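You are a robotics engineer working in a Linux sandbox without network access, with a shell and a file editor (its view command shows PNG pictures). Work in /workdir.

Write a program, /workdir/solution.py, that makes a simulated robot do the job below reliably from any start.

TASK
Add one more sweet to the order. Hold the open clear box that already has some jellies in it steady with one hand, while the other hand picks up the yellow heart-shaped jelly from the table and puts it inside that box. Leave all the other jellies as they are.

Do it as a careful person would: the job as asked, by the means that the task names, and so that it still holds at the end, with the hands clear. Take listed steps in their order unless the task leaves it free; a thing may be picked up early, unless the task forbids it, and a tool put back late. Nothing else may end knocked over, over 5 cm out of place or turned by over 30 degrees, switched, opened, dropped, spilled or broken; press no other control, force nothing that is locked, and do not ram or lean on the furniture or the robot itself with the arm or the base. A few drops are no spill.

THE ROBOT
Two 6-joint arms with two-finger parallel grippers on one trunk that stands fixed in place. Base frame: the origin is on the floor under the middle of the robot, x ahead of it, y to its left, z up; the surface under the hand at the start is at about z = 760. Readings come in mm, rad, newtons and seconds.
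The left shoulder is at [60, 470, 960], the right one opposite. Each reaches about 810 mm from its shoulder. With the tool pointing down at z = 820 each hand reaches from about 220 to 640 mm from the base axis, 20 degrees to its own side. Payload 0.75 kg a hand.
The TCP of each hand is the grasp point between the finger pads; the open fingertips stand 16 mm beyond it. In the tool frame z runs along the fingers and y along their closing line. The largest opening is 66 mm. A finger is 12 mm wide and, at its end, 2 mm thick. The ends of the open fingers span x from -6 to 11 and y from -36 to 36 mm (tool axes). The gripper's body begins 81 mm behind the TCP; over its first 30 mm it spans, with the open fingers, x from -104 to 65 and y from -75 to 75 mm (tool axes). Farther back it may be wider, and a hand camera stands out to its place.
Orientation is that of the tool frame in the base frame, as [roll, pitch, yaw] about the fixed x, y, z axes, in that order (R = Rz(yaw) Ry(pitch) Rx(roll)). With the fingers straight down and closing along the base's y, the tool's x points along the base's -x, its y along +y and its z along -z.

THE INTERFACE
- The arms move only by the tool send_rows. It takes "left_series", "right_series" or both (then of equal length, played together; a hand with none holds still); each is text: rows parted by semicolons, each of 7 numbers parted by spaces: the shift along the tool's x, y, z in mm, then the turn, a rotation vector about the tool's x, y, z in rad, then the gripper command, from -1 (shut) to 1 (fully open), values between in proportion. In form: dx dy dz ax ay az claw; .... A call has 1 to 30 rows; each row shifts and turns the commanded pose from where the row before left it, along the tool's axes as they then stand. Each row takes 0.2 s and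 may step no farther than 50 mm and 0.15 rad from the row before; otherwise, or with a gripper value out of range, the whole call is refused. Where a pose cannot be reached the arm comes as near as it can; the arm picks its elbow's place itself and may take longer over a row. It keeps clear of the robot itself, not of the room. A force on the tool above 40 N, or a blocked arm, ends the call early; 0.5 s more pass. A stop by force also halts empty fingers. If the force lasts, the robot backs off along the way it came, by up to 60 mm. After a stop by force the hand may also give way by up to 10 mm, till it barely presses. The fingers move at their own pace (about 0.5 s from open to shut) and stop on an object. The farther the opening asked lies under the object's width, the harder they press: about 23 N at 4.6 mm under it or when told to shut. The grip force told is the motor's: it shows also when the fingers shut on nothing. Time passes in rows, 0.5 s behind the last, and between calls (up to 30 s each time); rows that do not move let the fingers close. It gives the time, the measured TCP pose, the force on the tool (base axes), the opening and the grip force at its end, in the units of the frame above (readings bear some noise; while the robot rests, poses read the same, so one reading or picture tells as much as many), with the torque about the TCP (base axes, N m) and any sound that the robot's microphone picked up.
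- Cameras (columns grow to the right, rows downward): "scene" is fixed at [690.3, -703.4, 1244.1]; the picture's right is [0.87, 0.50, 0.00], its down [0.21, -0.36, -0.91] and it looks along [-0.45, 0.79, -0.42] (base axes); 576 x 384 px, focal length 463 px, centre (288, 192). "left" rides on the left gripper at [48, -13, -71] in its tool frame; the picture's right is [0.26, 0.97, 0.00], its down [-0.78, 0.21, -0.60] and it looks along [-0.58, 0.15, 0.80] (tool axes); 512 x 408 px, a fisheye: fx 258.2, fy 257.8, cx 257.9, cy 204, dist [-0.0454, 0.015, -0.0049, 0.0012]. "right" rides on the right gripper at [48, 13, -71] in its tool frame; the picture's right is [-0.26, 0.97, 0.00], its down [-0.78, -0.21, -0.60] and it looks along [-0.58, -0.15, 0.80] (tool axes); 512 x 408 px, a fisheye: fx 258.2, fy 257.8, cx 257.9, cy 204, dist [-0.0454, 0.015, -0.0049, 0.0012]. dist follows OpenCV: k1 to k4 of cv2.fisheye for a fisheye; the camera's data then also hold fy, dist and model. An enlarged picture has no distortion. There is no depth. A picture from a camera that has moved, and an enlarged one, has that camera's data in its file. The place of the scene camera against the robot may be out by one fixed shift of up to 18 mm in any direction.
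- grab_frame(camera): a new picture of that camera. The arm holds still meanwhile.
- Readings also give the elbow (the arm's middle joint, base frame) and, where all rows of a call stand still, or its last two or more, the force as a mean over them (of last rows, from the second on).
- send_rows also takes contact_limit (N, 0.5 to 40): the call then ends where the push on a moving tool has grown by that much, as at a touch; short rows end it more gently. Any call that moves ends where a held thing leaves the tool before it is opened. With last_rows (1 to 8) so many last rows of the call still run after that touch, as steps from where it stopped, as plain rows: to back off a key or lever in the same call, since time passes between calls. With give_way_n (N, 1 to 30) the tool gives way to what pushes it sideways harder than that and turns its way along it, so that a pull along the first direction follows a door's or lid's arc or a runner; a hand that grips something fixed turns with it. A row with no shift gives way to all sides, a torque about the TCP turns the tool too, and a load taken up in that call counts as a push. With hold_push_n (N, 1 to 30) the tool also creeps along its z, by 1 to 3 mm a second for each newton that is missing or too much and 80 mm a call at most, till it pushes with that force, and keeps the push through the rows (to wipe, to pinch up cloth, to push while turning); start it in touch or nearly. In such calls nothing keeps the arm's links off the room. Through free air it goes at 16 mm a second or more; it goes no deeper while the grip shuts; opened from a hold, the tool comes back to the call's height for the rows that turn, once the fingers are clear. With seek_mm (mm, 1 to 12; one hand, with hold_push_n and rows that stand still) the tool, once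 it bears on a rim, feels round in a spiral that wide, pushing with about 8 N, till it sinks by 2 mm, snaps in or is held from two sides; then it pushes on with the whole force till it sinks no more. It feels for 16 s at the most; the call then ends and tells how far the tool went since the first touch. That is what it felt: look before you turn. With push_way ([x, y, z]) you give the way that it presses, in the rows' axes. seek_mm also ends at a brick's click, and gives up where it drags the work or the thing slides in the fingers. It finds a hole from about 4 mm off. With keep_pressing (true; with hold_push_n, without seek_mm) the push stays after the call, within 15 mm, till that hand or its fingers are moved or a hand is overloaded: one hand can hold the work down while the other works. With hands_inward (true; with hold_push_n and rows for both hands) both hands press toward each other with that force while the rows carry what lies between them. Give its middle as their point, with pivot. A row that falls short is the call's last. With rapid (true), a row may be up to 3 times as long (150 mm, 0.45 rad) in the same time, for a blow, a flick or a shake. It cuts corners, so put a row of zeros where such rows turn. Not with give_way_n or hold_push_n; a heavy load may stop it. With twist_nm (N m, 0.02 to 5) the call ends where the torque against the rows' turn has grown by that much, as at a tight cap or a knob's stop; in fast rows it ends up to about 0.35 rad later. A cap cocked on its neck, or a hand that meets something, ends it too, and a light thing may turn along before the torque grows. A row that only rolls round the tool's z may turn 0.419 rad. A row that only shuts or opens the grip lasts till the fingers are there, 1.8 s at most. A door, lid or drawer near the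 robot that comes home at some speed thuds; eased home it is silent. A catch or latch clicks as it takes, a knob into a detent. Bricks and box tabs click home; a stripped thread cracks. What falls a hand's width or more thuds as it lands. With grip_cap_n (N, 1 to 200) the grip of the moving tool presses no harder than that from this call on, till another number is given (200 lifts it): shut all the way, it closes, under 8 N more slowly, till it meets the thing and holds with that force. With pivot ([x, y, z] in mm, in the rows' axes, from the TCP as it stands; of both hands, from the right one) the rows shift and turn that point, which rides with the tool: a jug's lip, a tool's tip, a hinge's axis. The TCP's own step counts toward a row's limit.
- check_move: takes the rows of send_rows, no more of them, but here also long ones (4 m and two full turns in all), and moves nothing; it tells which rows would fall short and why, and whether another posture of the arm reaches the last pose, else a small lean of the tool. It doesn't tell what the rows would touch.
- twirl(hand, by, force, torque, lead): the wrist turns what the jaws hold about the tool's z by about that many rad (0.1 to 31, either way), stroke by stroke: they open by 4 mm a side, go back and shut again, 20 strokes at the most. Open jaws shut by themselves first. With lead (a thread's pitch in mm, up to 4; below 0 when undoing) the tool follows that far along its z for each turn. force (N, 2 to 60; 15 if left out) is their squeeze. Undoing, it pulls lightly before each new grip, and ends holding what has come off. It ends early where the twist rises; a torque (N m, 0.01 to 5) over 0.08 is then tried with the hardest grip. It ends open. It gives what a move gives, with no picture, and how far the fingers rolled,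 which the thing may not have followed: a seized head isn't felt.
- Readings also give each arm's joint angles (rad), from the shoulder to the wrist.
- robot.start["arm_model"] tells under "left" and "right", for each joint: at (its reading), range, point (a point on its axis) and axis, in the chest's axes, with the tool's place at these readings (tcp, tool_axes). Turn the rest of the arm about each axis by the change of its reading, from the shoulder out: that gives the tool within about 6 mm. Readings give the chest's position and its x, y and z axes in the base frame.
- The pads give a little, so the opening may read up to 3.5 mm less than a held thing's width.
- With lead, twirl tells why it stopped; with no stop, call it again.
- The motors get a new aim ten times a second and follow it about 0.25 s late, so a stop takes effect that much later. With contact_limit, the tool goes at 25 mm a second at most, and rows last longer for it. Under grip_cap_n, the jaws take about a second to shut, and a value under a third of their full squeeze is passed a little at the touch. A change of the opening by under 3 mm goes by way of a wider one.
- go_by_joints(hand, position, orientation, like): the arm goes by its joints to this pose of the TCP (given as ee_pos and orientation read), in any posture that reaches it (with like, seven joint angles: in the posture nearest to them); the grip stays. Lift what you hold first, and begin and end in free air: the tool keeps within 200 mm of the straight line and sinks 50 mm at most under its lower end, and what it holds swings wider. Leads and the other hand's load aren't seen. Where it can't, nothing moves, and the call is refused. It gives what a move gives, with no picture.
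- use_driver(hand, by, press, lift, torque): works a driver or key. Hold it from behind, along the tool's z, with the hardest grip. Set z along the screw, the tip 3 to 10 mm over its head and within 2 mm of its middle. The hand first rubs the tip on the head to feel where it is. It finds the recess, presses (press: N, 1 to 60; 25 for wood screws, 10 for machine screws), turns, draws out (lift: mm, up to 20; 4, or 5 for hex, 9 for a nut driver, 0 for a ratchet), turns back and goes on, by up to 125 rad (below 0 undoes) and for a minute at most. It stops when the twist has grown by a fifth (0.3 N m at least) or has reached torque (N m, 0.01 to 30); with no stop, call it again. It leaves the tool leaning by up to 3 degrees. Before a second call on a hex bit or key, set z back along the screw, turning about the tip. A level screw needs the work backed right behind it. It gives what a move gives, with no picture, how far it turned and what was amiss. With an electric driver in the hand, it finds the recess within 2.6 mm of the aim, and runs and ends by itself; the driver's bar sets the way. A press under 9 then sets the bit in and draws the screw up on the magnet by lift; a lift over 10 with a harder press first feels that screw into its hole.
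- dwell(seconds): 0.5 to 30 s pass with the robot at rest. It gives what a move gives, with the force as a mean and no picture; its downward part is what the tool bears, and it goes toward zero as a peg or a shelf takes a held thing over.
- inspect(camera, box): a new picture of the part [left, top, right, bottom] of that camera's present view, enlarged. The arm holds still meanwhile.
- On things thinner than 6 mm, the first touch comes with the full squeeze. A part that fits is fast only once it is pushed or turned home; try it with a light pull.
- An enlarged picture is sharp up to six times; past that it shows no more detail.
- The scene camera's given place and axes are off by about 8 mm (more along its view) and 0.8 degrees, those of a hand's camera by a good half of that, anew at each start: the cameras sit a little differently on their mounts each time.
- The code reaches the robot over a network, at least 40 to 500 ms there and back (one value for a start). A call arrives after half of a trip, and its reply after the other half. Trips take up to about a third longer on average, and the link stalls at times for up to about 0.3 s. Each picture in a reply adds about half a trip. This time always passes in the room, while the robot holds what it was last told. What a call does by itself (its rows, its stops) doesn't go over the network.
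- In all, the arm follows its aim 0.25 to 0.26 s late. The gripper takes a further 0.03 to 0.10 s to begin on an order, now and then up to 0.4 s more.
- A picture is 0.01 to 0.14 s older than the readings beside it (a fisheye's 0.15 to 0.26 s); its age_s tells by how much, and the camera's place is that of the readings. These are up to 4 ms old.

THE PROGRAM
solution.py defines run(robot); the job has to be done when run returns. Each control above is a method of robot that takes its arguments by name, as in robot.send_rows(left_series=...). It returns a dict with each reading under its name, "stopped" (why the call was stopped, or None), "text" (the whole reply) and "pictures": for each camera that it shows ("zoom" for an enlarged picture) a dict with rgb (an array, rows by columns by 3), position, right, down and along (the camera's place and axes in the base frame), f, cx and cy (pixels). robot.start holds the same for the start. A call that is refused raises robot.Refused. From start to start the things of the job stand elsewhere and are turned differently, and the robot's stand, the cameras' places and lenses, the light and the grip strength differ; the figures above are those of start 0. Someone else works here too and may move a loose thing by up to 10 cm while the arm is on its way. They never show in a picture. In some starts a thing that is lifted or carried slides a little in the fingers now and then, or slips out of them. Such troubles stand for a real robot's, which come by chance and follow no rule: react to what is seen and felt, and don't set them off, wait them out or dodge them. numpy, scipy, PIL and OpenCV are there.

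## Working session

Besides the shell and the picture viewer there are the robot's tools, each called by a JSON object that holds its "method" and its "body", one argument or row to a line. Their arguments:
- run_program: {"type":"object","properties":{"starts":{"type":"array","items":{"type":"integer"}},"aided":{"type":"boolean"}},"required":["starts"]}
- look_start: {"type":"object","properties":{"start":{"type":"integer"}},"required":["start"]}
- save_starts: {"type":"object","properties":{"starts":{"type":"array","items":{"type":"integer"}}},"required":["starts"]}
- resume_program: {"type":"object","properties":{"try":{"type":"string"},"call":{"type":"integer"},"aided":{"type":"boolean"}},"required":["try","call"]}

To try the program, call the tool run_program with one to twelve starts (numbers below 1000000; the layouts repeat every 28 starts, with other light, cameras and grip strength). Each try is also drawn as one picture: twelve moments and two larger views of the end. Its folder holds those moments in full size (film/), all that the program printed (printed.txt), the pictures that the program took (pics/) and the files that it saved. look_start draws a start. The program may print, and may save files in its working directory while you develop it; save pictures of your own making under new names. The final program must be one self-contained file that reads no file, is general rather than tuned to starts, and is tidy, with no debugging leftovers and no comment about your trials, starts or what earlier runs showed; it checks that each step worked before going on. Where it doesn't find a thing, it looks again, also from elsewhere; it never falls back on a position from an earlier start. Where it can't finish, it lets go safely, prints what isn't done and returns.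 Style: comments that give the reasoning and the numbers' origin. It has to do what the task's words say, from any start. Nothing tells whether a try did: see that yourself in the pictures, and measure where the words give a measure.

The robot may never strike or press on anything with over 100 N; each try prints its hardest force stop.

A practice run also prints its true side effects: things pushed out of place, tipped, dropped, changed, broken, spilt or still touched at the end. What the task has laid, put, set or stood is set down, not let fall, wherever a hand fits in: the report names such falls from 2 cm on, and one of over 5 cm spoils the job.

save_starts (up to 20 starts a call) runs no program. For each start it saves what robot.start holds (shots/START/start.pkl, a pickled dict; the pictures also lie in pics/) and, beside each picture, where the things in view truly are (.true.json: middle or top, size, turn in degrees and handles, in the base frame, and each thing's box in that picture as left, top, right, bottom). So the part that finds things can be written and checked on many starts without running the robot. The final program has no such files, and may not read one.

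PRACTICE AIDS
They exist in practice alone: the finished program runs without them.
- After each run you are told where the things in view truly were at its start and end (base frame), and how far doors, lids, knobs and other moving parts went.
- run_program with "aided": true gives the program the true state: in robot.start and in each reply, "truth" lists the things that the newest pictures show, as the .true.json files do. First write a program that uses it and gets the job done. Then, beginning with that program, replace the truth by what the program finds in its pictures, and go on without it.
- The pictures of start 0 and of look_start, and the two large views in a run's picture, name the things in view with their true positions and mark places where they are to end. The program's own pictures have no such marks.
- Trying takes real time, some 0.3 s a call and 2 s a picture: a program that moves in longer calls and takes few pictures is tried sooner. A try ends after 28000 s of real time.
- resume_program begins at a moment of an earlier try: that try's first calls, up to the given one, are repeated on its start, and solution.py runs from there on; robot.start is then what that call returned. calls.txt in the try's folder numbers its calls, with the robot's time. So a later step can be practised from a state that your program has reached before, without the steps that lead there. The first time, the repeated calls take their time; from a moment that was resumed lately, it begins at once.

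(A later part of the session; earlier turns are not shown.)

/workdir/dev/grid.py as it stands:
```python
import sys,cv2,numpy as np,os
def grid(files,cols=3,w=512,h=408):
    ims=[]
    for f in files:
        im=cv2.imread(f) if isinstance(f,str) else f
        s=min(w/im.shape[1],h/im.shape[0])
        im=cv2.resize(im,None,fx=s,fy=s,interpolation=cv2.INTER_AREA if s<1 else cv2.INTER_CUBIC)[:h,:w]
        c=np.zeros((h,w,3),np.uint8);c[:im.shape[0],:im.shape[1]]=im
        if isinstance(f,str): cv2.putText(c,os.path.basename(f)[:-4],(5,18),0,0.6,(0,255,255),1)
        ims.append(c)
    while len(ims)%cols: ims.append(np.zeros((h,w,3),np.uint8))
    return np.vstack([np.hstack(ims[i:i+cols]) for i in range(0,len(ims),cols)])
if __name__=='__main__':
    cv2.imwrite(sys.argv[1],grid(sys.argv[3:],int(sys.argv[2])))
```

```bash
cd /workdir && wc -l src/*.py && cat src/a_head.py src/c_arm.py
```

```text
   93 src/a_head.py
  253 src/b_vision.py
  150 src/c_arm.py
  107 src/d_plan.py
  259 src/e_job.py
  862 total
"""Put the yellow heart jelly into the open order box while the other hand holds the box.

The right hand pinches a long wall of the box; the left hand takes the heart from the table
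and sets it down on a free patch of the box's floor. The pose readings are off by degrees, so
each hand steers by its own camera: outlines of known size are fitted to the pictures, which
gives the place of a thing against that hand's fingertips. Units are mm, rad and N.
"""
import cv2
import numpy as np
from scipy import ndimage
from scipy.interpolate import CubicSpline
from scipy.optimize import least_squares
from scipy.spatial.transform import Rotation

TABLE = 760.0  # height of the table top, from the robot's description
UP = np.array([0.0, 0.0, 1.0])

# Shapes of the things, measured in calibrated pictures. A thing's place is (x, y, z, yaw) of
# the middle of its foot; the box's own x runs across it and its y along it.
RIM_OUTER = (92.0, 123.0, 32.5)  # half width, half length, corner radius
RIM_INNER = (87.0, 118.0, 27.0)
BOX_FOOT = (79.0, 110.0, 22.0)
RIM_TOP, RIM_SKIRT, FLOOR_TOP = 95.0, 86.0, 3.0  # heights over the table
HEART_RADIUS = CubicSpline(  # against the angle from the heart's point
    np.radians([0, 7, 15, 30, 50, 70, 90, 110, 130, 150, 165, 180]),
    [22.6, 21.3, 18.8, 16.8, 16.6, 18.1, 20.8, 22.5, 22.1, 19.9, 17.3, 15.2], bc_type="clamped")


class Unfinished(Exception):
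    """A step failed for good; the text says which."""


# ---------------------------------------------------------------- geometry

def turn(rotvec):
    return Rotation.from_rotvec(rotvec).as_matrix()


def unit(vectors):
    return vectors / (np.linalg.norm(vectors, axis=-1, keepdims=True) + 1e-9)


def wrap(angle):
    return (angle + np.pi) % (2 * np.pi) - np.pi


def to_base(place, points):
    return np.asarray(points, float) @ turn(place[3] * UP).T + place[:3]


def to_local(place, points):
    return (points - place[:3]) @ turn(place[3] * UP)


def lattice(half_x, half_y, step, z):
    """Points of a level grid round the origin, indexed [y, x] like a picture."""
    x, y = np.meshgrid(np.arange(-half_x, half_x + 0.1, step), np.arange(-half_y, half_y + 0.1, step))
    return np.stack([x, y, np.full_like(x, z)], -1)


def box_ring(shape, z):
    """Points round a rounded rectangle, anticlockwise and about 6 mm apart."""
    half_x, half_y, radius = shape
    arc = (np.arange(8) + 0.5) * np.pi / 16
    quarter = np.r_[half_x + 1j * (half_y - radius) * (np.arange(14) + 0.5) / 14,
                    half_x - radius + 1j * (half_y - radius) + radius * np.exp(1j * arc),
                    (half_x - radius) * (np.arange(9, 0, -1) - 0.5) / 9 + 1j * half_y]
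    half = np.r_[quarter, -quarter[::-1].conj()]
    loop = np.r_[half, -half]
    return np.c_[loop.real, loop.imag, np.full(len(loop), z)]


def heart_ring(z, inset):
    angle = np.radians(np.arange(-178, 180, 4))
    radius = HEART_RADIUS(abs(angle)) - inset
    return np.c_[radius * np.cos(angle), radius * np.sin(angle), np.full(len(angle), z)]


# From above, a thing's silhouette is the outer envelope of a few level rings.
BOX_RINGS = np.array([box_ring(RIM_OUTER, RIM_TOP - 0.5), box_ring(RIM_OUTER, RIM_SKIRT),
                      box_ring(BOX_FOOT, 1.0)])
HEART_RINGS = np.array([heart_ring(1.0, 0.0), heart_ring(15.3, 1.25), heart_ring(19.9, 2.55)])


def finger_points(gap, side):
    """Points along the four long edges of one wedge-shaped finger, in tool axes."""
    z = np.linspace(16, -72, 17)
    half = np.interp(z, [-73, -50, 16], [20, 28, 5.5])
    faces = (np.interp(z, [-73, 16], [8, 0]), np.interp(z, [-35, 16], [27, 2]))
    return np.stack([np.c_[2.5 + way * half, side * (gap / 2 + face), z]
                     for way in (-1, 1) for face in faces], 1)


# ---------------------------------------------------------------- the arms

HAND_LENGTH = 200.0  # wrist to TCP, from the arm model
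OPEN = 66.0
# Shoulder to wrist is 606 mm at full stretch. Beyond about 590 the elbow's friction reads as
# a force near the 40 N at which the robot stops, so farther places are reached by leaning.
REACH = 587.0
# Half the angle by which friction lets each joint trail its aim, taken on the low side.
SLACK = np.radians([0.1, 0.8, 0.25, 0.0, 0.1, 0.0])


def pointing_down(yaw):
    return turn(yaw * UP) @ np.diag([-1.0, 1.0, -1.0])


def lean_into_reach(axes, to_shoulder, length, reach):
    """Lean tool axes toward the shoulder, about a point on the tool's axis `length` ahead of
    the wrist, by just as much as brings the wrist within reach (law of cosines)."""
    distance = np.linalg.norm(to_shoulder, axis=-1, keepdims=True)
    allowed = np.arccos(np.clip((distance ** 2 + length ** 2 - reach ** 2) / (2 * distance * length), -1, 1))
    actual = np.arccos(-(unit(to_shoulder) @ axes[:, 2]))[..., None]
    return turn(unit(np.cross(to_shoulder, axes[:, 2])) * np.maximum(actual - allowed, 0)) @ axes


class Arm:
    """One arm with its camera. Poses given to it and told by it are corrected ones: the
    readings, turned about the wrist by the tilt that its pictures of the box have shown."""

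    def __init__(self, robot, side):
        self.robot, self.side = robot, side
        joints = np.array(robot.start["arm_model"][side]["point"]) + robot.start["chest position"]
        self.shoulder = joints[1]
        self.upper, self.fore = np.linalg.norm(np.diff(joints[[1, 3, 5]], axis=0), axis=1)
        self.mount, self.tilt = np.zeros(3), np.zeros(3)
        self.box = None  # the box's place as this arm sees it
        self.opening = OPEN
        self.read(robot.start)
        self.aim, self.slack = self.angles(self.read_tcp, self.read_axes), np.zeros(6)

    def read(self, reply):
        self.read_tcp = np.array(reply[self.side + "_ee_pos"], float)
        self.read_axes = Rotation.from_euler("xyz", reply[self.side + "_orientation"]).as_matrix()
        self.wrist = self.read_tcp - HAND_LENGTH * self.read_axes[:, 2]
        self.gap = reply[self.side + "_finger_gap"]

    @property
    def axes(self):
        return turn(self.tilt) @ self.read_axes

    @property
    def tcp(self):
        return self.wrist + HAND_LENGTH * self.axes[:, 2]

    def angles(self, tcp, axes):
        """Waist, shoulder (from upright), elbow (from straight) and the three wrist angles."""
        x, y, z = tcp - HAND_LENGTH * axes[:, 2] - self.shoulder
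        cosine = (x * x + y * y + z * z - self.upper ** 2 - self.fore ** 2) / (2 * self.upper * self.fore)
        waist, elbow = np.arctan2(y, x), np.arccos(np.clip(cosine, -1, 1))
        shoulder = np.arctan2(np.hypot(x, y), z) - np.angle(self.upper + self.fore * np.exp(1j * elbow))
        forearm = Rotation.from_euler("ZY", [waist, shoulder + elbow])
        return np.r_[waist, shoulder, elbow, (forearm.inv() * Rotation.from_matrix(axes)).as_euler("ZYZ")]

    def pose(self, angles):
        upper_arm = Rotation.from_euler("ZY", angles[:2])
        forearm = upper_arm * Rotation.from_euler("Y", angles[2])
        axes = (forearm * Rotation.from_euler("ZYZ", angles[3:])).as_matrix()
        wrist = self.shoulder + upper_arm.apply(self.upper * UP) + forearm.apply(self.fore * UP)
        return wrist + HAND_LENGTH * axes[:, 2], axes

    def reaching(self, point, axes, ahead=0.0):
        """The pose nearest to these axes that has the point `ahead` of the TCP."""
        # Near full stretch a few mm of reach take a big swing of the elbow, which upsets the
        # height. So there the elbow stays as it is and the lean makes up the difference.
        reach = np.linalg.norm(self.wrist - self.shoulder)
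        reach = reach if abs(reach - REACH) < 3 else REACH
        axes = lean_into_reach(axes, self.shoulder - point, HAND_LENGTH + ahead, reach)
        return point - ahead * axes[:, 2], axes

    def yaw_within_range(self, point, yaw):
        """The last joint turns 175 degrees either way; 12 are left for leaning and corrections."""
        x, y, _ = point - self.shoulder
        return np.clip(yaw, *(np.arctan2(y, x) + np.radians([-163, 163])))

    def send(self, rows, **options):
        """Play rows of shift and turn; tells whether they ran to their end."""
        claw = 2 * self.opening / OPEN - 1
        for first in range(0, len(rows), 30):
            series = ";".join(" ".join("%.5f" % value for value in (*row, claw))
                              for row in rows[first:first + 30])
            reply = self.robot.send_rows(**{self.side + "_series": series}, **options)
            self.read(reply)
            if reply["stopped"]:  # the robot goes on from where it stands
                dbg('STOP', reply["stopped"])
                self.aim, self.slack = self.angles(self.read_tcp, self.read_axes), np.zeros(6)
                return False
        return True

    def move(self, tcp, axes, pace):
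        """One straight move, `pace` mm a row. A joint that reverses is first sent through its
        slack; else it would stand still while the others swing the hand off its line."""
        tilt = turn(self.tilt)
        read_axes = tilt.T @ axes
        read_tcp = tcp + HAND_LENGTH * (read_axes - axes)[:, 2]
        start, goal = self.angles(self.read_tcp, self.read_axes), self.angles(read_tcp, read_axes)
        count = 1 + int(max(np.linalg.norm(read_tcp - self.read_tcp) / pace, abs(goal - start).sum() / 0.09))
        rows, last = [], start
        for share in np.arange(1, count + 1) / count:
            now = self.angles(self.read_tcp + share * (read_tcp - self.read_tcp),
                              self.pose(start + share * (goal - start))[1])
            slack = np.clip(self.slack + 6 * (now - last), -SLACK, SLACK)
            aim = self.aim + now - last + slack - self.slack
            (old_tcp, old_axes), (new_tcp, new_axes) = self.pose(self.aim), self.pose(aim)
            rows.append([*(new_tcp - old_tcp) @ old_axes,
                         *Rotation.from_matrix(old_axes.T @ new_axes).as_rotvec()])
            self.aim, self.slack, last = aim, slack, now
        return self.send(rows + [np.zeros(6)] * 2)  # pictures are up to 0.26 s old: come to rest

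    def go(self, tcp, axes, pace=20.0, tolerance=8.0, tries=3):
        """Move, and make up what the soft joints fall short by; tells whether it got there."""
        for _ in range(tries):
            self.move(tcp, axes, pace)
            dbg(' go', self.side, tcp, self.tcp - tcp, 'reach %.0f' % np.linalg.norm(self.wrist - self.shoulder), self.gap)
            if np.linalg.norm(self.tcp - tcp) < tolerance:
                return True
        return False

    def rise_to(self, height, pace=12.0):
        if self.tcp[2] < height - 5:
            self.go(*self.reaching(np.r_[self.tcp[:2], height], self.axes), pace)

    def set_fingers(self, opening, **options):
        self.opening = min(opening, OPEN)
        self.send([np.zeros(6)] * 6, **options)
        dbg('fingers', self.side, self.gap)

    def picture(self):
        return self.robot.grab_frame(camera=self.side)["pictures"][self.side]

    def look(self):
        return View(self.picture(), self)

    def look_closely(self, view, point, radius):
        """An enlarged view round a point; `view` is a wide one from the present pose."""
        height, width = view.hidden.shape
        half = min(view.lens["f"] * radius / np.linalg.norm(view.origin - point), 150)
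        column, row = np.clip(view.project(point), half, [width - half, height - half])
        frame = [int(column - half), int(row - half), int(column + half), int(row + half)]
        return View(self.robot.inspect(camera=self.side, box=frame)["pictures"]["zoom"], self)
```

```bash
cd /workdir && cat src/b_vision.py
```

```text
# ---------------------------------------------------------------- pictures

def blur(image, sigma):
    return cv2.GaussianBlur(image.astype(np.float32), (0, 0), sigma)


def disc(radius):
    return cv2.getStructuringElement(cv2.MORPH_ELLIPSE, (2 * radius + 1, 2 * radius + 1))


class View:
    """A picture of a hand's camera, placed by that arm's corrected readings."""

    def __init__(self, picture, arm):
        self.lens = picture
        self.rgb = blur(np.asarray(picture["rgb"]), 0.8)  # takes out the grain
        axes = np.array([picture["right"], picture["down"], picture["along"]], float).T
        self.axes = Rotation.from_matrix(axes).as_matrix()
        self.origin = picture["position"] + arm.read_axes @ arm.mount
        self.wrist, self.tilt = arm.wrist, arm.tilt
        # Neither the fingers nor the black corners outside a fisheye's circle show the room.
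        hidden = np.zeros(self.rgb.shape[:2], np.uint8)
        if "dist" in picture:
            row, column = np.indices(hidden.shape)
            hidden[np.hypot(column - picture["cx"], row - picture["cy"]) > picture["f"]] = 1
        for side in (-1, 1):
            points = finger_points(arm.gap, side) @ arm.read_axes.T + arm.read_tcp
            pixels = self.project(points, np.zeros(3)).astype(np.int32)
            for piece in np.hstack([pixels[:-1], pixels[1:]]):
                cv2.fillConvexPoly(hidden, cv2.convexHull(piece), 1)
        self.hidden = cv2.dilate(hidden, disc(4)) > 0

    def project(self, points, tilt=None):
        tilt = self.tilt if tilt is None else tilt
        ray = ((points - self.wrist) @ turn(tilt) + self.wrist - self.origin) @ self.axes
        lens, off = self.lens, np.hypot(ray[..., 0], ray[..., 1]) + 1e-9
        if "dist" in lens:
            angle = np.arctan2(off, ray[..., 2])
            scale = angle * np.polyval([*lens["dist"][::-1], 1], angle ** 2) / off
        else:
            scale = 1 / np.maximum(ray[..., 2], 0.2 * off)
        focal = [lens["f"], lens.get("fy", lens["f"])]
        return ray[..., :2] * scale[..., None] * focal + [lens["cx"], lens["cy"]]

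    def sample(self, image, pixels):
        """The image's values at a 2-D array of pixels; NaN where the room isn't seen."""
        image = image.astype(np.float32)
        image[self.hidden] = np.nan
        return cv2.remap(image, pixels.astype(np.float32), None, cv2.INTER_LINEAR,
                         borderValue=[np.nan] * 4)

    def silhouette(self, rings, place, tilt=None):
        """Pixels of a thing's outline, and the outward normals there."""
        pixels = self.project(to_base(place, rings), tilt)
        along = unit(np.roll(pixels[0], -1, 0) - np.roll(pixels[0], 1, 0))
        normals = np.c_[-along[:, 1], along[:, 0]]
        outermost = (pixels * normals).sum(2).argmax(0)
        return pixels[outermost, np.arange(len(normals))], normals


def snap(view, image, contrast, outline, guess, spread, windows, noise):
    """Fit an outline to the edges of an image, searching ever narrower windows (pixels).

    outline(x) gives pixels and normals. contrast(inside, outside) rates an edge; from 1 on it
    counts. spread is the uncertainty of the guess and noise that of an edge. Returns x, the
    share of the outline that is in view, and the share of that which lies on an edge.
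    """
    x = np.array(guess, float)
    for window in windows:
        pixels, normals = outline(x)
        steps = np.arange(-window - 1, window + 1.1, 0.25)
        profile = view.sample(image, pixels[:, None] + steps[:, None] * normals[:, None])
        strength = contrast(profile[:, :-8], profile[:, 8:])  # across two pixels
        seen = np.isfinite(strength[:, strength.shape[1] // 2])
        strength = np.nan_to_num(strength)
        found = seen & (strength.max(1) > 1)
        edges = pixels + steps[4:-4][strength.argmax(1), None] * normals

        def misses(y):
            return ((outline(y)[0] - edges) * normals).sum(1)[found] / noise

        def residuals(y):
            miss, soft = misses(y), max(0.5, window / noise / 4)  # stray edges: Cauchy loss
            return np.r_[np.sign(miss) * soft * np.sqrt(np.log1p((miss / soft) ** 2)),
                         (y - guess) / spread]

        x = least_squares(residuals, x, x_scale=spread, max_nfev=12).x
    return x, seen.mean(), (abs(misses(x)) < 0.5).sum() / max(seen.sum(), 1)


def gradient(image):
    """The slope of an image as complex numbers; none where it is unseen."""
    down, right = np.gradient(image, axis=(0, 1))
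    return np.nan_to_num(right + 1j * down)


def best_matches(top, grid, faint, ring, yaws, count, weight=1.0):
    """The places where a ring best follows the edges of a top view (rows, columns, channels).

    Squaring a complex slope makes it blind to the edge's sign. Edges well over the strength
    `faint` all count alike, so that a few harsh ones can't outvote a whole outline.
    """
    squares = (gradient(top) ** 2).sum(2)
    field = squares / (np.sqrt(abs(squares)) + faint) ** 2
    parts = [(part, blur(part(field), 1.2)) for part in (np.real, np.imag)]
    loop = (ring[:, 0] + 1j * ring[:, 1]) / (grid[0, 1, 0] - grid[0, 0, 0])
    normals = 1j * (np.roll(loop, -1) - np.roll(loop, 1))
    half = int(abs(loop).max()) + 1
    scores = []
    for spin in np.exp(1j * yaws):
        cells = np.round(loop * spin) + half * (1 + 1j)
        kernel = np.zeros((2 * half + 1, 2 * half + 1), complex)
        np.add.at(kernel, (cells.imag.astype(int), cells.real.astype(int)),
                  (normals / abs(normals) * spin) ** 2)
        scores.append(sum(cv2.filter2D(image, -1, part(kernel).copy(), borderType=cv2.BORDER_CONSTANT)
                          for part, image in parts))
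    scores = np.array(scores) * weight
    peaks = np.argwhere((scores == ndimage.maximum_filter(scores, (5, 9, 9), mode="wrap")) & (scores > 0))
    peaks = peaks[np.argsort(-scores[tuple(peaks.T)])[:count]]
    return [np.array([*grid[row, column, :2], TABLE, yaws[k]]) for k, row, column in peaks]


def calibrate_mount(arm, picture):
    """The camera's shift on its mount (tool axes), from where it sees the dark fingertips."""
    view = View(picture, arm)
    view.hidden[:] = False
    # Outer edge, end and inner edge of a fingertip, with y counted from its pad.
    edges = np.array([[[7.5, 1.6, 16], [11.6, 10.4, -4]], [[-2.5, 0, 16], [7.5, 0, 16]],
                      [[-14.1, 3, -20], [-2.5, 0, 16]]]) + [0, arm.gap / 2, 0]
    edges = np.vstack([edges, edges[:, ::-1] * [1, -1, 1]])
    share = np.linspace(0.15, 0.85, 10)[:, None, None]
    points = edges[:, 0] + share * (edges[:, 1] - edges[:, 0])

    def outline(shift):
        pixels = view.project((points - shift) @ arm.read_axes.T + arm.read_tcp, np.zeros(3))
        along = unit(np.gradient(pixels, axis=0)).reshape(-1, 2)
        return pixels.reshape(-1, 2), np.c_[along[:, 1], -along[:, 0]]

    def contrast(inside, outside):
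        return (outside - inside) * (inside < 130) / 8

    guesses = np.vstack([np.zeros(3), 6 * np.eye(3), -6 * np.eye(3)])
    fits = [snap(view, view.rgb.max(2), contrast, outline, guess, np.full(3, 8.0),
                 (25, 15, 8, 4, 3), 2.0) for guess in guesses]
    shift, _, agreement = max(fits, key=lambda fit: fit[2])
    dbg('mount', arm.side, shift, agreement)
    return shift if agreement > 0.6 else None


# ---------------------------------------------------------------- the box

def fit_rim(view, guess, rough):
    """(place, tilt, agreement) from the box's rim, or None. The box stands level, so its rim
    also shows the tilt of the hand against its readings."""
    def outline(x):
        return view.silhouette(BOX_RINGS, x[:4], [x[4], x[5], 0])

    def contrast(inside, outside):  # the milky rim is bluer than the cloth round it
        return (inside - outside) * (inside > 100) / 12

    # A first fit allows the 6 degrees that readings may be off; later ones only their drift.
    spread = np.array([25, 25, 6, 0.15, 0.06, 0.06] if rough else [3, 3, 3, 0.02, 0.02, 0.02])
    windows = (16, 12, 8, 5, 3, 3) if rough else (20, 12, 6, 3, 3)
    x, seen, agreement = snap(view, view.rgb[..., 2], contrast, outline,
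                              np.r_[guess, view.tilt[:2]], spread, windows, 2.0)
    dbg('box', x[:3], np.degrees(x[3:]), seen, agreement)
    if agreement < 0.55 or seen < (0.5 if rough else 0.15):
        return None
    return x[:4], np.r_[x[4:], 0], agreement


FLOOR_STEP = 2
FLOOR_GRID = lattice(80, 110, FLOOR_STEP, 12.0)  # at half a jelly's height


def bare_floor(view, box, tilt):
    """Cells of FLOOR_GRID that this view shows to be free: pale and smooth, where jellies are
    coloured and ribbed. Also gives which cells are in view."""
    top = view.sample(view.rgb, view.project(to_base(box, FLOOR_GRID), tilt))
    seen = np.isfinite(top[..., 0])
    shade = np.log(top + 20)
    busy = np.linalg.norm(gradient(shade), axis=2) > 0.09
    coloured = np.nan_to_num(np.ptp(shade, axis=2)) > 0.4
    jelly = cv2.morphologyEx((busy | coloured).astype(np.uint8), cv2.MORPH_CLOSE, disc(3))
    jelly = cv2.morphologyEx(ndimage.binary_fill_holes(jelly).astype(np.uint8), cv2.MORPH_OPEN, disc(6),
                             borderValue=0)
    return seen & (jelly == 0), seen


def find_box(view):
    """Search a whole view for the open box; a lidded one shows no jellies from above."""
    grid = lattice(400, 500, 4, 0.0) + [*view.origin[:2], TABLE + RIM_TOP]
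    top = view.sample(view.rgb, view.project(grid))
    guesses = best_matches(top[..., 2:], grid, 10, BOX_RINGS[0], np.radians(np.arange(0, 180, 5)), 5)
    fits = [fit_rim(view, guess, rough=True) for guess in guesses]
    for box, tilt, agreement in sorted(filter(None, fits), key=lambda fit: -fit[2]):
        free, seen = bare_floor(view, box, tilt)
        dbg('free', box[:3], free.sum() / max(seen.sum(), 1), seen.mean())
        if 0.1 < free.sum() / max(seen.sum(), 1) < 0.85:
            return box, tilt, agreement
    return None


# ---------------------------------------------------------------- the heart

HEART_YAWS = np.radians(np.arange(0, 360, 15))


def heart_features(rgb):
    """Two channels that outline the heart. Its yellow top and its pale lower layers are alike
    in the first, and far from the green cloth; the shading tells it from yellow print."""
    red, green, blue = np.moveaxis(rgb + 10, -1, 0)
    return np.stack([np.log((red + 0.4 * blue) / green), 0.4 * np.log(red + green)], -1)


def yellow(rgb):
    red, green, blue = np.moveaxis(rgb, -1, 0)
    return (red > 0.93 * green) & (red < 1.35 * green) & (blue < 0.75 * green)


def heart_candidates(view, allowed):
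    """Likely places of the heart in a wide view; allowed(points) says where to consider."""
    grid = lattice(300, 300, 2, 0.0) + [*view.origin[:2], TABLE + 12]
    top = view.sample(view.rgb, view.project(grid))
    weight = allowed(grid) * blur(top[..., 0] > 0.93 * top[..., 1], 4) * (1 + blur(yellow(top), 4))
    places = []
    for place in best_matches(heart_features(top), grid, 0.04, HEART_RINGS[0], HEART_YAWS, 40, weight):
        if all(np.linalg.norm(place[:2] - other[:2]) > 30 for other in places):
            places.append(place)
    return places[:4]


def fit_heart(view, guess):
    """(place, yellow share) of a heart within 30 mm of the guess in a close view, or None."""
    grid = lattice(52, 52, 1, 12.0) + guess[:3]
    features = heart_features(view.rgb)
    per_mm = view.lens["f"] / np.linalg.norm(view.origin - guess[:3])
    top = view.sample(blur(features, per_mm / 3), view.project(grid))

    def contrast(inside, outside):
        return np.linalg.norm(inside - outside, axis=-1) / 0.035

    fits = []
    for start in best_matches(top, grid, 0.03, HEART_RINGS[0], HEART_YAWS, 4):
        start[2] = guess[2]
        fits.append(snap(view, features, contrast, lambda x: view.silhouette(HEART_RINGS, x), start,
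                         np.array([5, 5, 3, 0.3]), per_mm * np.array([4, 3, 2, 2]), 1.3 * per_mm))
    place, seen, agreement = max(fits, key=lambda fit: fit[1] * fit[2], default=(guess, 0, 0))
    face = view.sample(view.rgb, view.project(lattice(10, 10, 1, 20.0) + place[:3]))
    dbg('heart', place[:3], np.degrees(place[3]), seen, agreement, yellow(face).mean(), np.array([100*f[2] for f in fits]))
    return (place, yellow(face).mean()) if seen > 0.7 and agreement > 0.6 else None
```

```bash
cd /workdir && cat src/d_plan.py src/e_job.py
```

```text
# ---------------------------------------------------------------- where the hand fits

GRIP_DEPTH = 12.0  # the heart's middle beyond the TCP: the fingertips end 7 mm over the table
# The heart is narrowest, 38 mm, with one pad on a flat flank and one on the opposite lobe.
# The four such grips, in the heart's axes: the middle between the pads, and the tool's yaw.
# In the first two the other flank faces the hand's camera; there the heart juts out 8 mm less.
GRIPS = [(np.array([-0.8, y, 11.0]), np.radians(yaw))
         for y, yaw in ((-2.9, 135), (2.9, -135), (-2.9, -45), (2.9, 45))]
RELEASE_GAP = 46.0
STACK_TOP = 48.0  # two jellies on each other, the highest that the box holds
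LID_TOP = 112.0  # the lidded boxes, the tallest things on the table


def hand_points(gap):
    """Points on the fingers and the underside of the gripper, in tool axes."""
    patches = [(2.5, 0, 20, 76, -73),  # middle x, y, half sizes, z: the fingers' rail,
               (56, -13, 12, 12, -70),  # the hand's camera,
               (-30, 0, 8, 12, -87), (-86, 0, 24, 24, -97)]  # a bracket and what it carries
    body = [lattice(half_x, half_y, 8, z) + [x, y, 0] for x, y, half_x, half_y, z in patches]
    return np.vstack([part.reshape(-1, 3) for part in [finger_points(gap, -1), finger_points(gap, 1), *body]])


def beyond_wall(points):
    """How far points (box axes) lie outside the box's sloping inner wall; inside is negative."""
    share = np.clip(points[..., 2] / RIM_TOP, 0, 1)
    half_x, half_y, radius = (low + (high - low) * share for low, high in zip(BOX_FOOT, RIM_INNER))
    x, y = abs(points[..., 0]) - half_x + radius, abs(points[..., 1]) - half_y + radius
    return np.hypot(np.maximum(x, 0), np.maximum(y, 0)) + np.minimum(np.maximum(x, y), 0) - radius


def distance_to(taken, grid, points):
    """Level distance from points to the cells of a grid that are taken; inside is negative."""
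    step = grid[0, 1, 0] - grid[0, 0, 0]
    if not taken.any():
        return np.full(points.shape[:-1], 1000.0)
    distance = np.where(taken, 0.5 - ndimage.distance_transform_edt(taken),
                        ndimage.distance_transform_edt(~taken) - 0.5)
    cells = (points - grid[0, 0]) / step
    return step * ndimage.map_coordinates(distance, [cells[..., 1], cells[..., 0]], order=1, mode="nearest")


def plan_setting_down(free, shoulder, heart):
    """The best tool pose for letting go, in box axes: (point GRIP_DEPTH ahead, axes, clearance).
    `heart` holds the heart's points in tool axes.

    The fingers close across the box with the camera away from the shoulder, as that is the
    only way that the hand can lean toward the shoulder without its camera meeting the rim.
    """
    body = np.vstack([heart, hand_points(RELEASE_GAP)]) - GRIP_DEPTH * UP
    spots = FLOOR_GRID[:, ::3].reshape(-1, 3)
    spots = spots[(distance_to(~free, FLOOR_GRID, spots) > 12) & (beyond_wall(spots) < -20)]
    if not len(spots):
        raise Unfinished("the box has no free floor for the heart")
    plans = []
    for drop in (2, 5, 8, 11):  # the heart's lowest point over the floor as the fingers open
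        for yaw, roll in np.radians([(90, 0), (82, 0), (98, 0), (90, 8), (90, -8)]):
            upright = pointing_down(yaw) @ turn([roll, 0, 0])
            middles = spots.copy()
            for _ in range(2):  # a leaning heart hangs lower, which in turn changes the lean
                axes = lean_into_reach(upright, shoulder - middles, HAND_LENGTH + GRIP_DEPTH, REACH)
                middles[:, 2] = FLOOR_TOP + drop - (axes[:, 2] @ body[:len(heart)].T).min(1)
            points = middles[:, None] + body @ axes.transpose(0, 2, 1)
            wall = np.maximum(-beyond_wall(points), points[..., 2] - RIM_TOP - 1)
            low = points[:, points[..., 2].min(0) < STACK_TOP + 20]
            jellies = np.maximum(distance_to(~free, FLOOR_GRID, low), low[..., 2] - STACK_TOP)
            jellies[:, len(heart):] -= 3  # a finger could topple a stack: it keeps farther off
            fingers = body[:, 2] > -80
            rooms = np.array([wall[:, fingers].min(1), wall[:, ~fingers].min(1), jellies.min(1)])
            # The hand is steered to about 3 mm. Less room than that is worth a few mm of drop.
            risk = np.exp(-rooms / 3).sum(0) + 0.05 * drop + 0.5 * abs(roll)
            best = risk.argmin()
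            plans.append((risk[best], middles[best], axes[best], rooms[:, best].min()))
    return min(plans, key=lambda plan: plan[0])[1:]


def held_points(heart, tcp, axes):
    """The heart's points in tool axes, once the closing fingers have centred it."""
    points = (to_base(heart, HEART_RINGS[:, ::5].reshape(-1, 3)) - tcp) @ axes
    return points - [0, (points[:, 1].min() + points[:, 1].max()) / 2, 0]


def plan_grip(arm, heart, views, cramped):
    """The grip's point (heart axes) and yaw. First the hand must keep off the boxes; next, if
    the box is cramped, the heart should jut out little; last, it should need little turning."""
    # A place at rim height is clear if any view shows cloth behind it. Boxes are milky, cloth
    # has little blue; what lies nearer to the robot than all cloth is off the table.
    grid = lattice(160, 160, 4, 0.0) + [*heart[:2], TABLE + RIM_TOP]
    clear = np.zeros(grid.shape[:2], bool)
    for view in views:
        top = view.sample(view.rgb, view.project(grid))
        cloth = top[..., 2] < 0.65 * top.max(2)
        clear |= cloth | (grid[..., 0] < grid[0, cloth.any(0).argmax(), 0])
    tall = cv2.morphologyEx((~clear).astype(np.uint8), cv2.MORPH_OPEN, disc(6)) > 0
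    tall |= beyond_wall(to_local(arm.box, grid)) < 6
    grips = []
    for number, (point, across) in enumerate(GRIPS):
        for yaw in wrap(heart[3] + across) - np.array([0, 2 * np.pi]):
            if arm.yaw_within_range(heart[:3], yaw) == yaw:
                tcp, axes = arm.reaching(to_base(heart, point), pointing_down(yaw), GRIP_DEPTH)
                points = tcp + hand_points(OPEN) @ axes.T
                room = np.maximum(distance_to(tall, grid, points), points[:, 2] - heart[2] - LID_TOP).min()
                turning = abs(yaw - arm.box[3] + 1.5 * np.pi)
                grips.append((min(room, 20) + 8 * (cramped and number < 2) - turning, point, yaw))
                dbg('grip', number, np.degrees(yaw), room)
    return max(grips, key=lambda grip: grip[0])[1:]


# ---------------------------------------------------------------- the job

CLEAR = TABLE + 160  # TCP height at which fingers and heart pass 25 mm over every box
BOX_GRIP, HEART_GRIP = 15, 4  # N: firm on the wall, gentle on the jelly
HOLDING_GAP = 15  # fingers that stand farther apart than this have the heart between them


class Job:
    def __init__(self, robot):
        self.robot = robot
        self.picker, self.holder = Arm(robot, "left"), Arm(robot, "right")
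        self.free = None  # free cells of the box's floor before the heart goes in
        self.yellow_before = None
        self.spot = None  # the heart's middle and the tool axes for setting it down, in box axes

    def calibrate(self):
        """Find each camera's place on its mount; another background helps if the tips don't show."""
        for arm in (self.holder, self.picker):
            mount = calibrate_mount(arm, self.robot.start["pictures"][arm.side])
            for x in (380, 440):
                if mount is None:
                    arm.go(*arm.reaching(np.array([x, arm.shoulder[1] / 2, TABLE + 240]), pointing_down(0)))
                    mount = calibrate_mount(arm, arm.picture())
            if mount is None:
                raise Unfinished(f"the {arm.side} camera doesn't show its fingertips")
            arm.mount = mount

    # ---- the box

    def accept_box(self, arm, view, fit):
        """Take a fit of the rim as this arm's knowledge, with the box's y toward the picker."""
        box, tilt, _ = fit
        if to_local(box, self.picker.shoulder)[1] < 0:
            box[3] += np.pi
        box[3] = wrap(box[3])
        arm.box = box
        arm.tilt = view.tilt = tilt

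    def track_box(self, arm):
        """Fit the rim again from the present pose; False if the box is no longer there."""
        view = arm.look()
        fit = fit_rim(view, arm.box, rough=False)
        if fit is None or np.linalg.norm(fit[0][:3] - arm.box[:3]) > 15:
            return False
        self.accept_box(arm, view, fit)
        return True

    def view_box(self, arm, side):
        """Look at the whole box from above, between the fingers, with the camera over the box's
        end on this side (1: toward the picker). Gives the view, or None."""
        for distance in (210, 180, 240):
            point = to_base(arm.box, [0, 20 * side, RIM_TOP])
            yaw = arm.yaw_within_range(point, arm.box[3] - np.pi + side * np.pi / 2)
            arm.go(*arm.reaching(point, pointing_down(yaw), distance), tolerance=20)
            view = arm.look()
            fit = find_box(view)
            if fit is not None:
                self.accept_box(arm, view, fit)
                if fit[2] > 0.75:
                    return view
        return None

    def search_box(self):
        """Find the box with the holding hand: from where it is, then from other places."""
        arm = self.holder
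        for post in (None, (400, -150), (450, -300), (450, -50), (330, -250)):
            if post is not None:
                arm.go(*arm.reaching(np.array([*post, TABLE]), pointing_down(0), 330), tolerance=20)
            view = arm.look()
            fit = find_box(view)
            if fit is not None:
                self.accept_box(arm, view, fit)
                view = self.view_box(arm, 1)
                if view is not None:
                    return view
        raise Unfinished("the open box wasn't found")

    def hold_pose(self, rise):
        """Astride the long wall on the holder's side, well away from the picker's end, with the
        fingertips 20 mm under the rim."""
        arm = self.holder
        side = np.sign(to_local(arm.box, arm.shoulder)[0])
        point = to_base(arm.box, [side * (RIM_INNER[0] + 1), -55, RIM_TOP - 4 + rise])
        return arm.reaching(point, pointing_down(arm.box[3] - np.pi / 2))

    def hold_box(self):
        """Pinch the wall, looking again at each stage of the way down."""
        arm = self.holder
        for _ in range(4):
            view = self.search_box()
            self.free = bare_floor(view, arm.box, arm.tilt)[0]
            for rise in (130, 60, 25, 0):
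                arm.go(*self.hold_pose(rise), pace=15 if rise > 50 else 8, tolerance=2 + rise / 15)
                if not self.track_box(arm):
                    break
            else:
                arm.go(*self.hold_pose(-2), pace=5, tolerance=1.5)
                arm.set_fingers(20)
                arm.set_fingers(0, grip_cap_n=BOX_GRIP)
                if self.box_is_held():
                    return
                arm.set_fingers(OPEN)
            arm.rise_to(CLEAR)
        raise Unfinished("the box's wall couldn't be gripped")

    def box_is_held(self):
        """The rim keeps the shut fingers about 8 mm apart."""
        return 3 < self.holder.gap < 14

    def survey_room(self):
        """Look into the box with the picking hand while it is still empty."""
        arm = self.picker
        arm.box = self.holder.box.copy()
        view = self.view_box(arm, -1)
        if view is None:
            raise Unfinished("the picking hand doesn't see the box")
        self.free |= bare_floor(view, arm.box, arm.tilt)[0]
        self.before = self.floor_state(view)
        point, yaw = GRIPS[0]
        return self.plan_spot(held_points(np.zeros(4), point + GRIP_DEPTH * UP, pointing_down(yaw)))

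    def plan_spot(self, heart):
        arm = self.picker
        *self.spot, room = plan_setting_down(self.free, to_local(arm.box, arm.shoulder), heart)
        dbg('plan', self.spot[0], np.degrees(Rotation.from_matrix(self.spot[1] @ pointing_down(0)).as_euler('xyz')), room, heart.min(0), heart.max(0))
        return room

    def floor_state(self, view):
        top = view.sample(view.rgb, view.project(to_base(self.picker.box, FLOOR_GRID)))
        return yellow(top), *bare_floor(view, self.picker.box, view.tilt)

    def heart_in_box(self):
        """Whether a patch of the heart's size has turned yellow or been covered since the first look."""
        view = self.view_box(self.picker, -1)
        if view is None:
            return False
        (was_yellow, was_free, was_seen), (is_yellow, is_free, is_seen) = self.before, self.floor_state(view)
        new = was_seen & is_seen & (is_yellow & ~was_yellow | was_free & ~is_free)
        area = cv2.morphologyEx(new.astype(np.uint8), cv2.MORPH_OPEN, disc(5), borderValue=0).sum() * FLOOR_STEP ** 2
        dbg('new area', area)
        return area > 500  # the heart covers 1200 mm2

    # ---- the heart

    def on_table(self, points):
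        """Places outside the order box that the picker can get at."""
        outside = beyond_wall(to_local(self.picker.box, points)) > 12
        return outside & (np.linalg.norm((points - self.picker.shoulder)[..., :2], axis=-1) < 700)

    def search_heart(self):
        """Scan the table from a few posts; gives the heart's place and the views taken."""
        arm, views = self.picker, []
        for post in ((400, 150), (330, 60), (430, 280), (520, 150), (300, 250), (560, 330)):
            point = np.array([*post, TABLE])
            yaw = arm.yaw_within_range(point, arm.box[3] - 1.5 * np.pi)
            arm.go(*arm.reaching(point, pointing_down(yaw), 260), tolerance=20)
            views.append(arm.look())
            for guess in heart_candidates(views[-1], self.on_table):
                fit = fit_heart(arm.look_closely(views[-1], guess[:3] + 12 * UP, 60), guess)
                if fit is not None and fit[1] > 0.5:
                    return fit[0], views
        raise Unfinished("the yellow heart wasn't found on the table")

    def pick_heart(self, cramped):
        """One go at taking the heart. It may be moved meanwhile, so look at each stage."""
        arm = self.picker
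        heart, views = self.search_heart()
        for shift in ([40, -30, 0], [0, 0, 0]):
            point = heart[:3] + shift
            yaw = arm.yaw_within_range(point, -2.0 if shift[0] else -0.6)
            arm.go(*arm.reaching(point, pointing_down(yaw), 230), tolerance=20)
            views.append(arm.look())
        point, yaw = plan_grip(arm, heart, views, cramped)
        for rise in (140, 60, 25, 0):
            goal = arm.reaching(to_base(heart, point + rise * UP), pointing_down(yaw), GRIP_DEPTH)
            arm.go(*goal, pace=15 if rise > 50 else 8, tolerance=2 + rise / 15, tries=3 if rise else 2)
            fit = fit_heart(arm.look(), heart)
            if fit is None:
                return False
            moved, turned = np.linalg.norm(fit[0][:3] - heart[:3]), wrap(fit[0][3] - heart[3])
            if moved > 6 + rise / 5 or abs(turned) > 0.25:
                return False
            heart, yaw = fit[0], yaw + turned
        off = (to_base(heart, point) - arm.tcp) @ arm.axes - GRIP_DEPTH * UP
        dbg('grip off', off)
        if np.any(abs(off) > [4, 7, 4]):
            return False
        held = held_points(heart, arm.tcp, arm.axes)
        arm.set_fingers(0, grip_cap_n=HEART_GRIP)
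        self.plan_spot(held)
        return HOLDING_GAP < arm.gap < 45

    def spot_pose(self, rise):
        """The pose with the heart this high over its spot. The way in slants by a third of the
        lean, which shares the room gained higher up between the rim and the jellies."""
        arm = self.picker
        middle, axes = self.spot
        point = to_base(arm.box, middle + rise * unit(2 * UP - axes[:, 2]))
        return arm.reaching(point, turn(arm.box[3] * UP) @ axes, GRIP_DEPTH)

    def set_heart_down(self):
        """Carry the heart over the rim and lower it; stops early if it is lost on the way."""
        arm = self.picker
        arm.rise_to(CLEAR)
        for rise in (135, 100, 55, 25, 10, 0):
            if arm.gap < HOLDING_GAP:
                return
            arm.go(*self.spot_pose(rise), pace=15 if rise > 50 else 5, tolerance=2.5 + rise / 15,
                   tries=3 if rise > 20 else 1)
            if rise > 20 and not self.track_box(arm):
                dbg('NO TRACK')
        arm.look()
        dbg('release at', to_local(arm.box, arm.tcp + arm.axes @ (GRIP_DEPTH * UP)))
        arm.set_fingers(RELEASE_GAP)
        arm.look()
        for rise in (40, 135):
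            arm.go(*self.spot_pose(rise), pace=8)

    def put_heart_in(self, cramped):
        arm = self.picker
        for _ in range(6):
            picked = self.pick_heart(cramped)
            if picked:
                self.set_heart_down()
            else:
                arm.set_fingers(OPEN)
            arm.rise_to(CLEAR)
            arm.opening = OPEN
            if picked and self.heart_in_box():
                return
        raise Unfinished("the heart couldn't be brought into the box")

    def stand_by(self, arm):
        """Open, rise and wait on the arm's own side."""
        if arm.opening < OPEN:
            arm.set_fingers(RELEASE_GAP)
        arm.rise_to(CLEAR)
        arm.opening = OPEN
        point = np.array([340, 0.5 * arm.shoulder[1], TABLE + 270])
        arm.go(*arm.reaching(point, pointing_down(0)), tolerance=30)

    def work(self):
        self.calibrate()
        self.stand_by(self.picker)
        self.hold_box()
        room = self.survey_room()
        if room < -3:
            raise Unfinished("the free part of the box is out of reach")
        self.put_heart_in(cramped=room < 8)


def run(robot):
    job = Job(robot)
    try:
        job.work()
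    except (Unfinished, robot.Refused) as trouble:
        print(f"Not done: the heart is not in the box, because {trouble}.")
    job.stand_by(job.picker)
    job.stand_by(job.holder)
```

```bash
cd /workdir && cat dev/build.sh dev/wrap.py dev/rep.py dev/show.py dev/h.py; ls; ls runs 2>/dev/null | tail -30
```

```text
cd /workdir; cat src/[a-e]_*.py dev/wrap.py > solution.py; python -c "import solution"


# ---- development wrapper ----
import pickle as _pk, traceback as _tb
_core = run
class _Spy:
    def __init__(s, robot):
        s._r, s.log, s.start, s.Refused = robot, [('start', {}, robot.start)], robot.start, robot.Refused
    def __getattr__(s, n):
        f = getattr(s._r, n)
        def g(**k):
            r = f(**k); s.log.append((n, k, r)); return r
        return g
_F = None
def dbg(*a):
    with np.printoptions(precision=1, suppress=True, linewidth=200):
        print('[%d]' % (len(_S.log) - 1), *[round(x, 2) if isinstance(x, float) else x for x in a], file=_F, flush=True)
def run(robot):
    global _F, _S
    _F = open('dbg.txt', 'w'); _S = _Spy(robot)
    try: _core(_S)
    except Exception: print(_tb.format_exc()[-900:])
    finally: _pk.dump(_S.log, open('log.pkl', 'wb')); _F.close()
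exec(open('/workdir/dev/h.py').read())
for d in sorted(glob.glob(f'/workdir/runs/{sys.argv[1]}_start*'),key=lambda d:int(d.split('start')[1])):
    T=Try(os.path.basename(d));o=[T.name[9:],'n%d'%len(T.L)]
    tr=[(i,l[2]['truth']) for i,l in enumerate(T.L) if l[2].get('truth') and l[2].get('pictures')]
    if tr:
        B=[(i,np.r_[t['centre'][:2],760,np.radians(t['yaw'])]) for i,x in tr for t in x if t['name']=='order box']
        o+=['box',B[0][1][:2],'maxmove %.0f'%max(np.linalg.norm(b[:2]-B[0][1][:2]) for i,b in B)]
        H=[];last=None
        for i,x in tr:
            b=([b for j,b in B if j<=i] or [B[0][1]])[-1]
            for t in x:
                p=np.array(t['centre'])
                if t['name']=='heart jelly' and (np.linalg.norm(to_local(b,p)-[45,25,12])>9) and to_local(b,p)[1]>30 and p[2]<790:
                    if last is None or np.linalg.norm(p-last)>8:H.append('%d:%s'%(i,to_local(b,p).round().astype(int)));last=p
        o+=H
    F=max(np.linalg.norm(l[2][h+'_contact_force']) for l in T.L for h in('left','right') if 'left_ee_pos' in l[2])
    o+=['F%.0f'%F,'stops',[c for c,n in T.lines('STOP')],'rel',*[n for c,n in T.lines('release')],'room',[float(n[6]) for c,n in T.lines('plan')][-1:],'new',[int(n[0]) for c,n in T.lines('new area')]]
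    print(*o)
import sys;sys.path.insert(0,'/workdir/dev')
from data import *
# usage: cols w run:call,call ...
ims=[]
for a in sys.argv[3:]:
    r,cs=a.split(':');L=load(r.replace('_','_start'))
    cs=[i for i,l in enumerate(L) if i and l[2].get('pictures')] if cs=='all' else [int(c) for c in cs.split(',')]
    for c in cs:
        im=list(L[c][2]['pictures'].values())[0]['rgb'].copy();cv2.putText(im,f'{r}:{c}',(5,25),0,.9,(255,255,0),2);ims.append(im)
w=int(sys.argv[2]);save('a.png',grid(ims,int(sys.argv[1]),w,w*408//512))
import sys;sys.path.insert(0,'/workdir/dev')
from data import *
from grid import grid as tile
VERB=[1]
def dbg(*a):
    if VERB[0]: print('   ',*[round(x,2) if isinstance(x,float) else x for x in a])
for f in sorted(glob.glob('/workdir/src/[a-e]_*.py')): exec(compile(open(f).read(),f,'exec'))
class FA:
    def __init__(s,r,h,mount=np.zeros(3),tilt=np.zeros(3)):
        s.side=h;s.read_tcp=np.array(r[h+'_ee_pos']);s.read_axes=Rot.from_euler('xyz',r[h+'_orientation']).as_matrix();s.gap=r[h+'_finger_gap']
        s.wrist=s.read_tcp-200*s.read_axes[:,2];s.mount=mount;s.tilt=tilt
def shot(s):
    st=pickle.load(open(f'/workdir/shots/{s}/start.pkl','rb'));T=sum([json.load(open(f))['things'] for f in glob.glob(f'/workdir/shots/{s}/pics/*.true.json')],[])
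    b=[t for t in T if t['name']=='order box'][0];h=[t for t in T if t['name']=='heart jelly' and t['centre'][2]<770.5][0]
    return st,b,h
import re
def nums(t): return np.array([float(x) for x in re.findall(r'-?\d+\.?\d*',t)])
class Try:
    "views of an earlier try, with the mount and tilt that it had then"
    def __init__(s,name):
        name=name if 'start' in name else name.replace('_','_start');s.name=name;s.L=load(name)
        s.D=[(int(l[1:l.index(']')]),l[l.index(']')+1:].strip()) for l in open(f'/workdir/runs/{name}/dbg.txt') if l[0]=='[']
        s.mount={t.split()[1]:nums(t)[:3] for c,t in s.D if t.startswith('mount')}
    def lines(s,k): return [(c,nums(t)) for c,t in s.D if t.startswith(k)]
    def boxfit(s,call):
        h=s.L[call][1]['camera'];F=[(c,n[7],n) for c,n in s.lines('box') if c<=call and s.L[c][1].get('camera')==h and n[7]>.55 and n[6]>.15]
        if not F: return None,np.zeros(3)
        n=max(F,key=lambda f:f[:2])[2];return np.r_[n[:3],np.radians(n[3])],np.radians([*n[4:6],0])
    def view(s,call):
        n,k,r=s.L[call];h=k['camera'];rd=[l[2] for l in s.L[:call] if h+'_ee_pos' in l[2]][-1]
        s.arm=FA(rd,h,s.mount[h],s.boxfit(call)[1]);return View(list(r['pictures'].values())[0],s.arm)
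def overlay(v,Q,z=3,size=None):
    im=cv2.resize(v.lens['rgb'],None,fx=z,fy=z,interpolation=cv2.INTER_CUBIC);Q=(Q+.5)*z-.5
    for q in Q:cv2.circle(im,tuple((q*8).astype(int)),12,(255,0,0),-1,cv2.LINE_AA,3)
    return im if size is None else cv2.getRectSubPix(im,(size,size),tuple(Q.mean(0).round()))
dev
pics
runs
shots
solution.py
src
start0
viz
005_start18
005_start21
005_start24
005_start7
006_start0
006_start18
007_start0
007_start18
007_start5
008_start0
008_start1
008_start3
009_start0
009_start1
009_start3
010_start3
010_start7
010_start9
011_start10
011_start11
011_start12
011_start13
011_start14
011_start15
011_start16
011_start2
011_start4
011_start5
011_start6
011_start8
```

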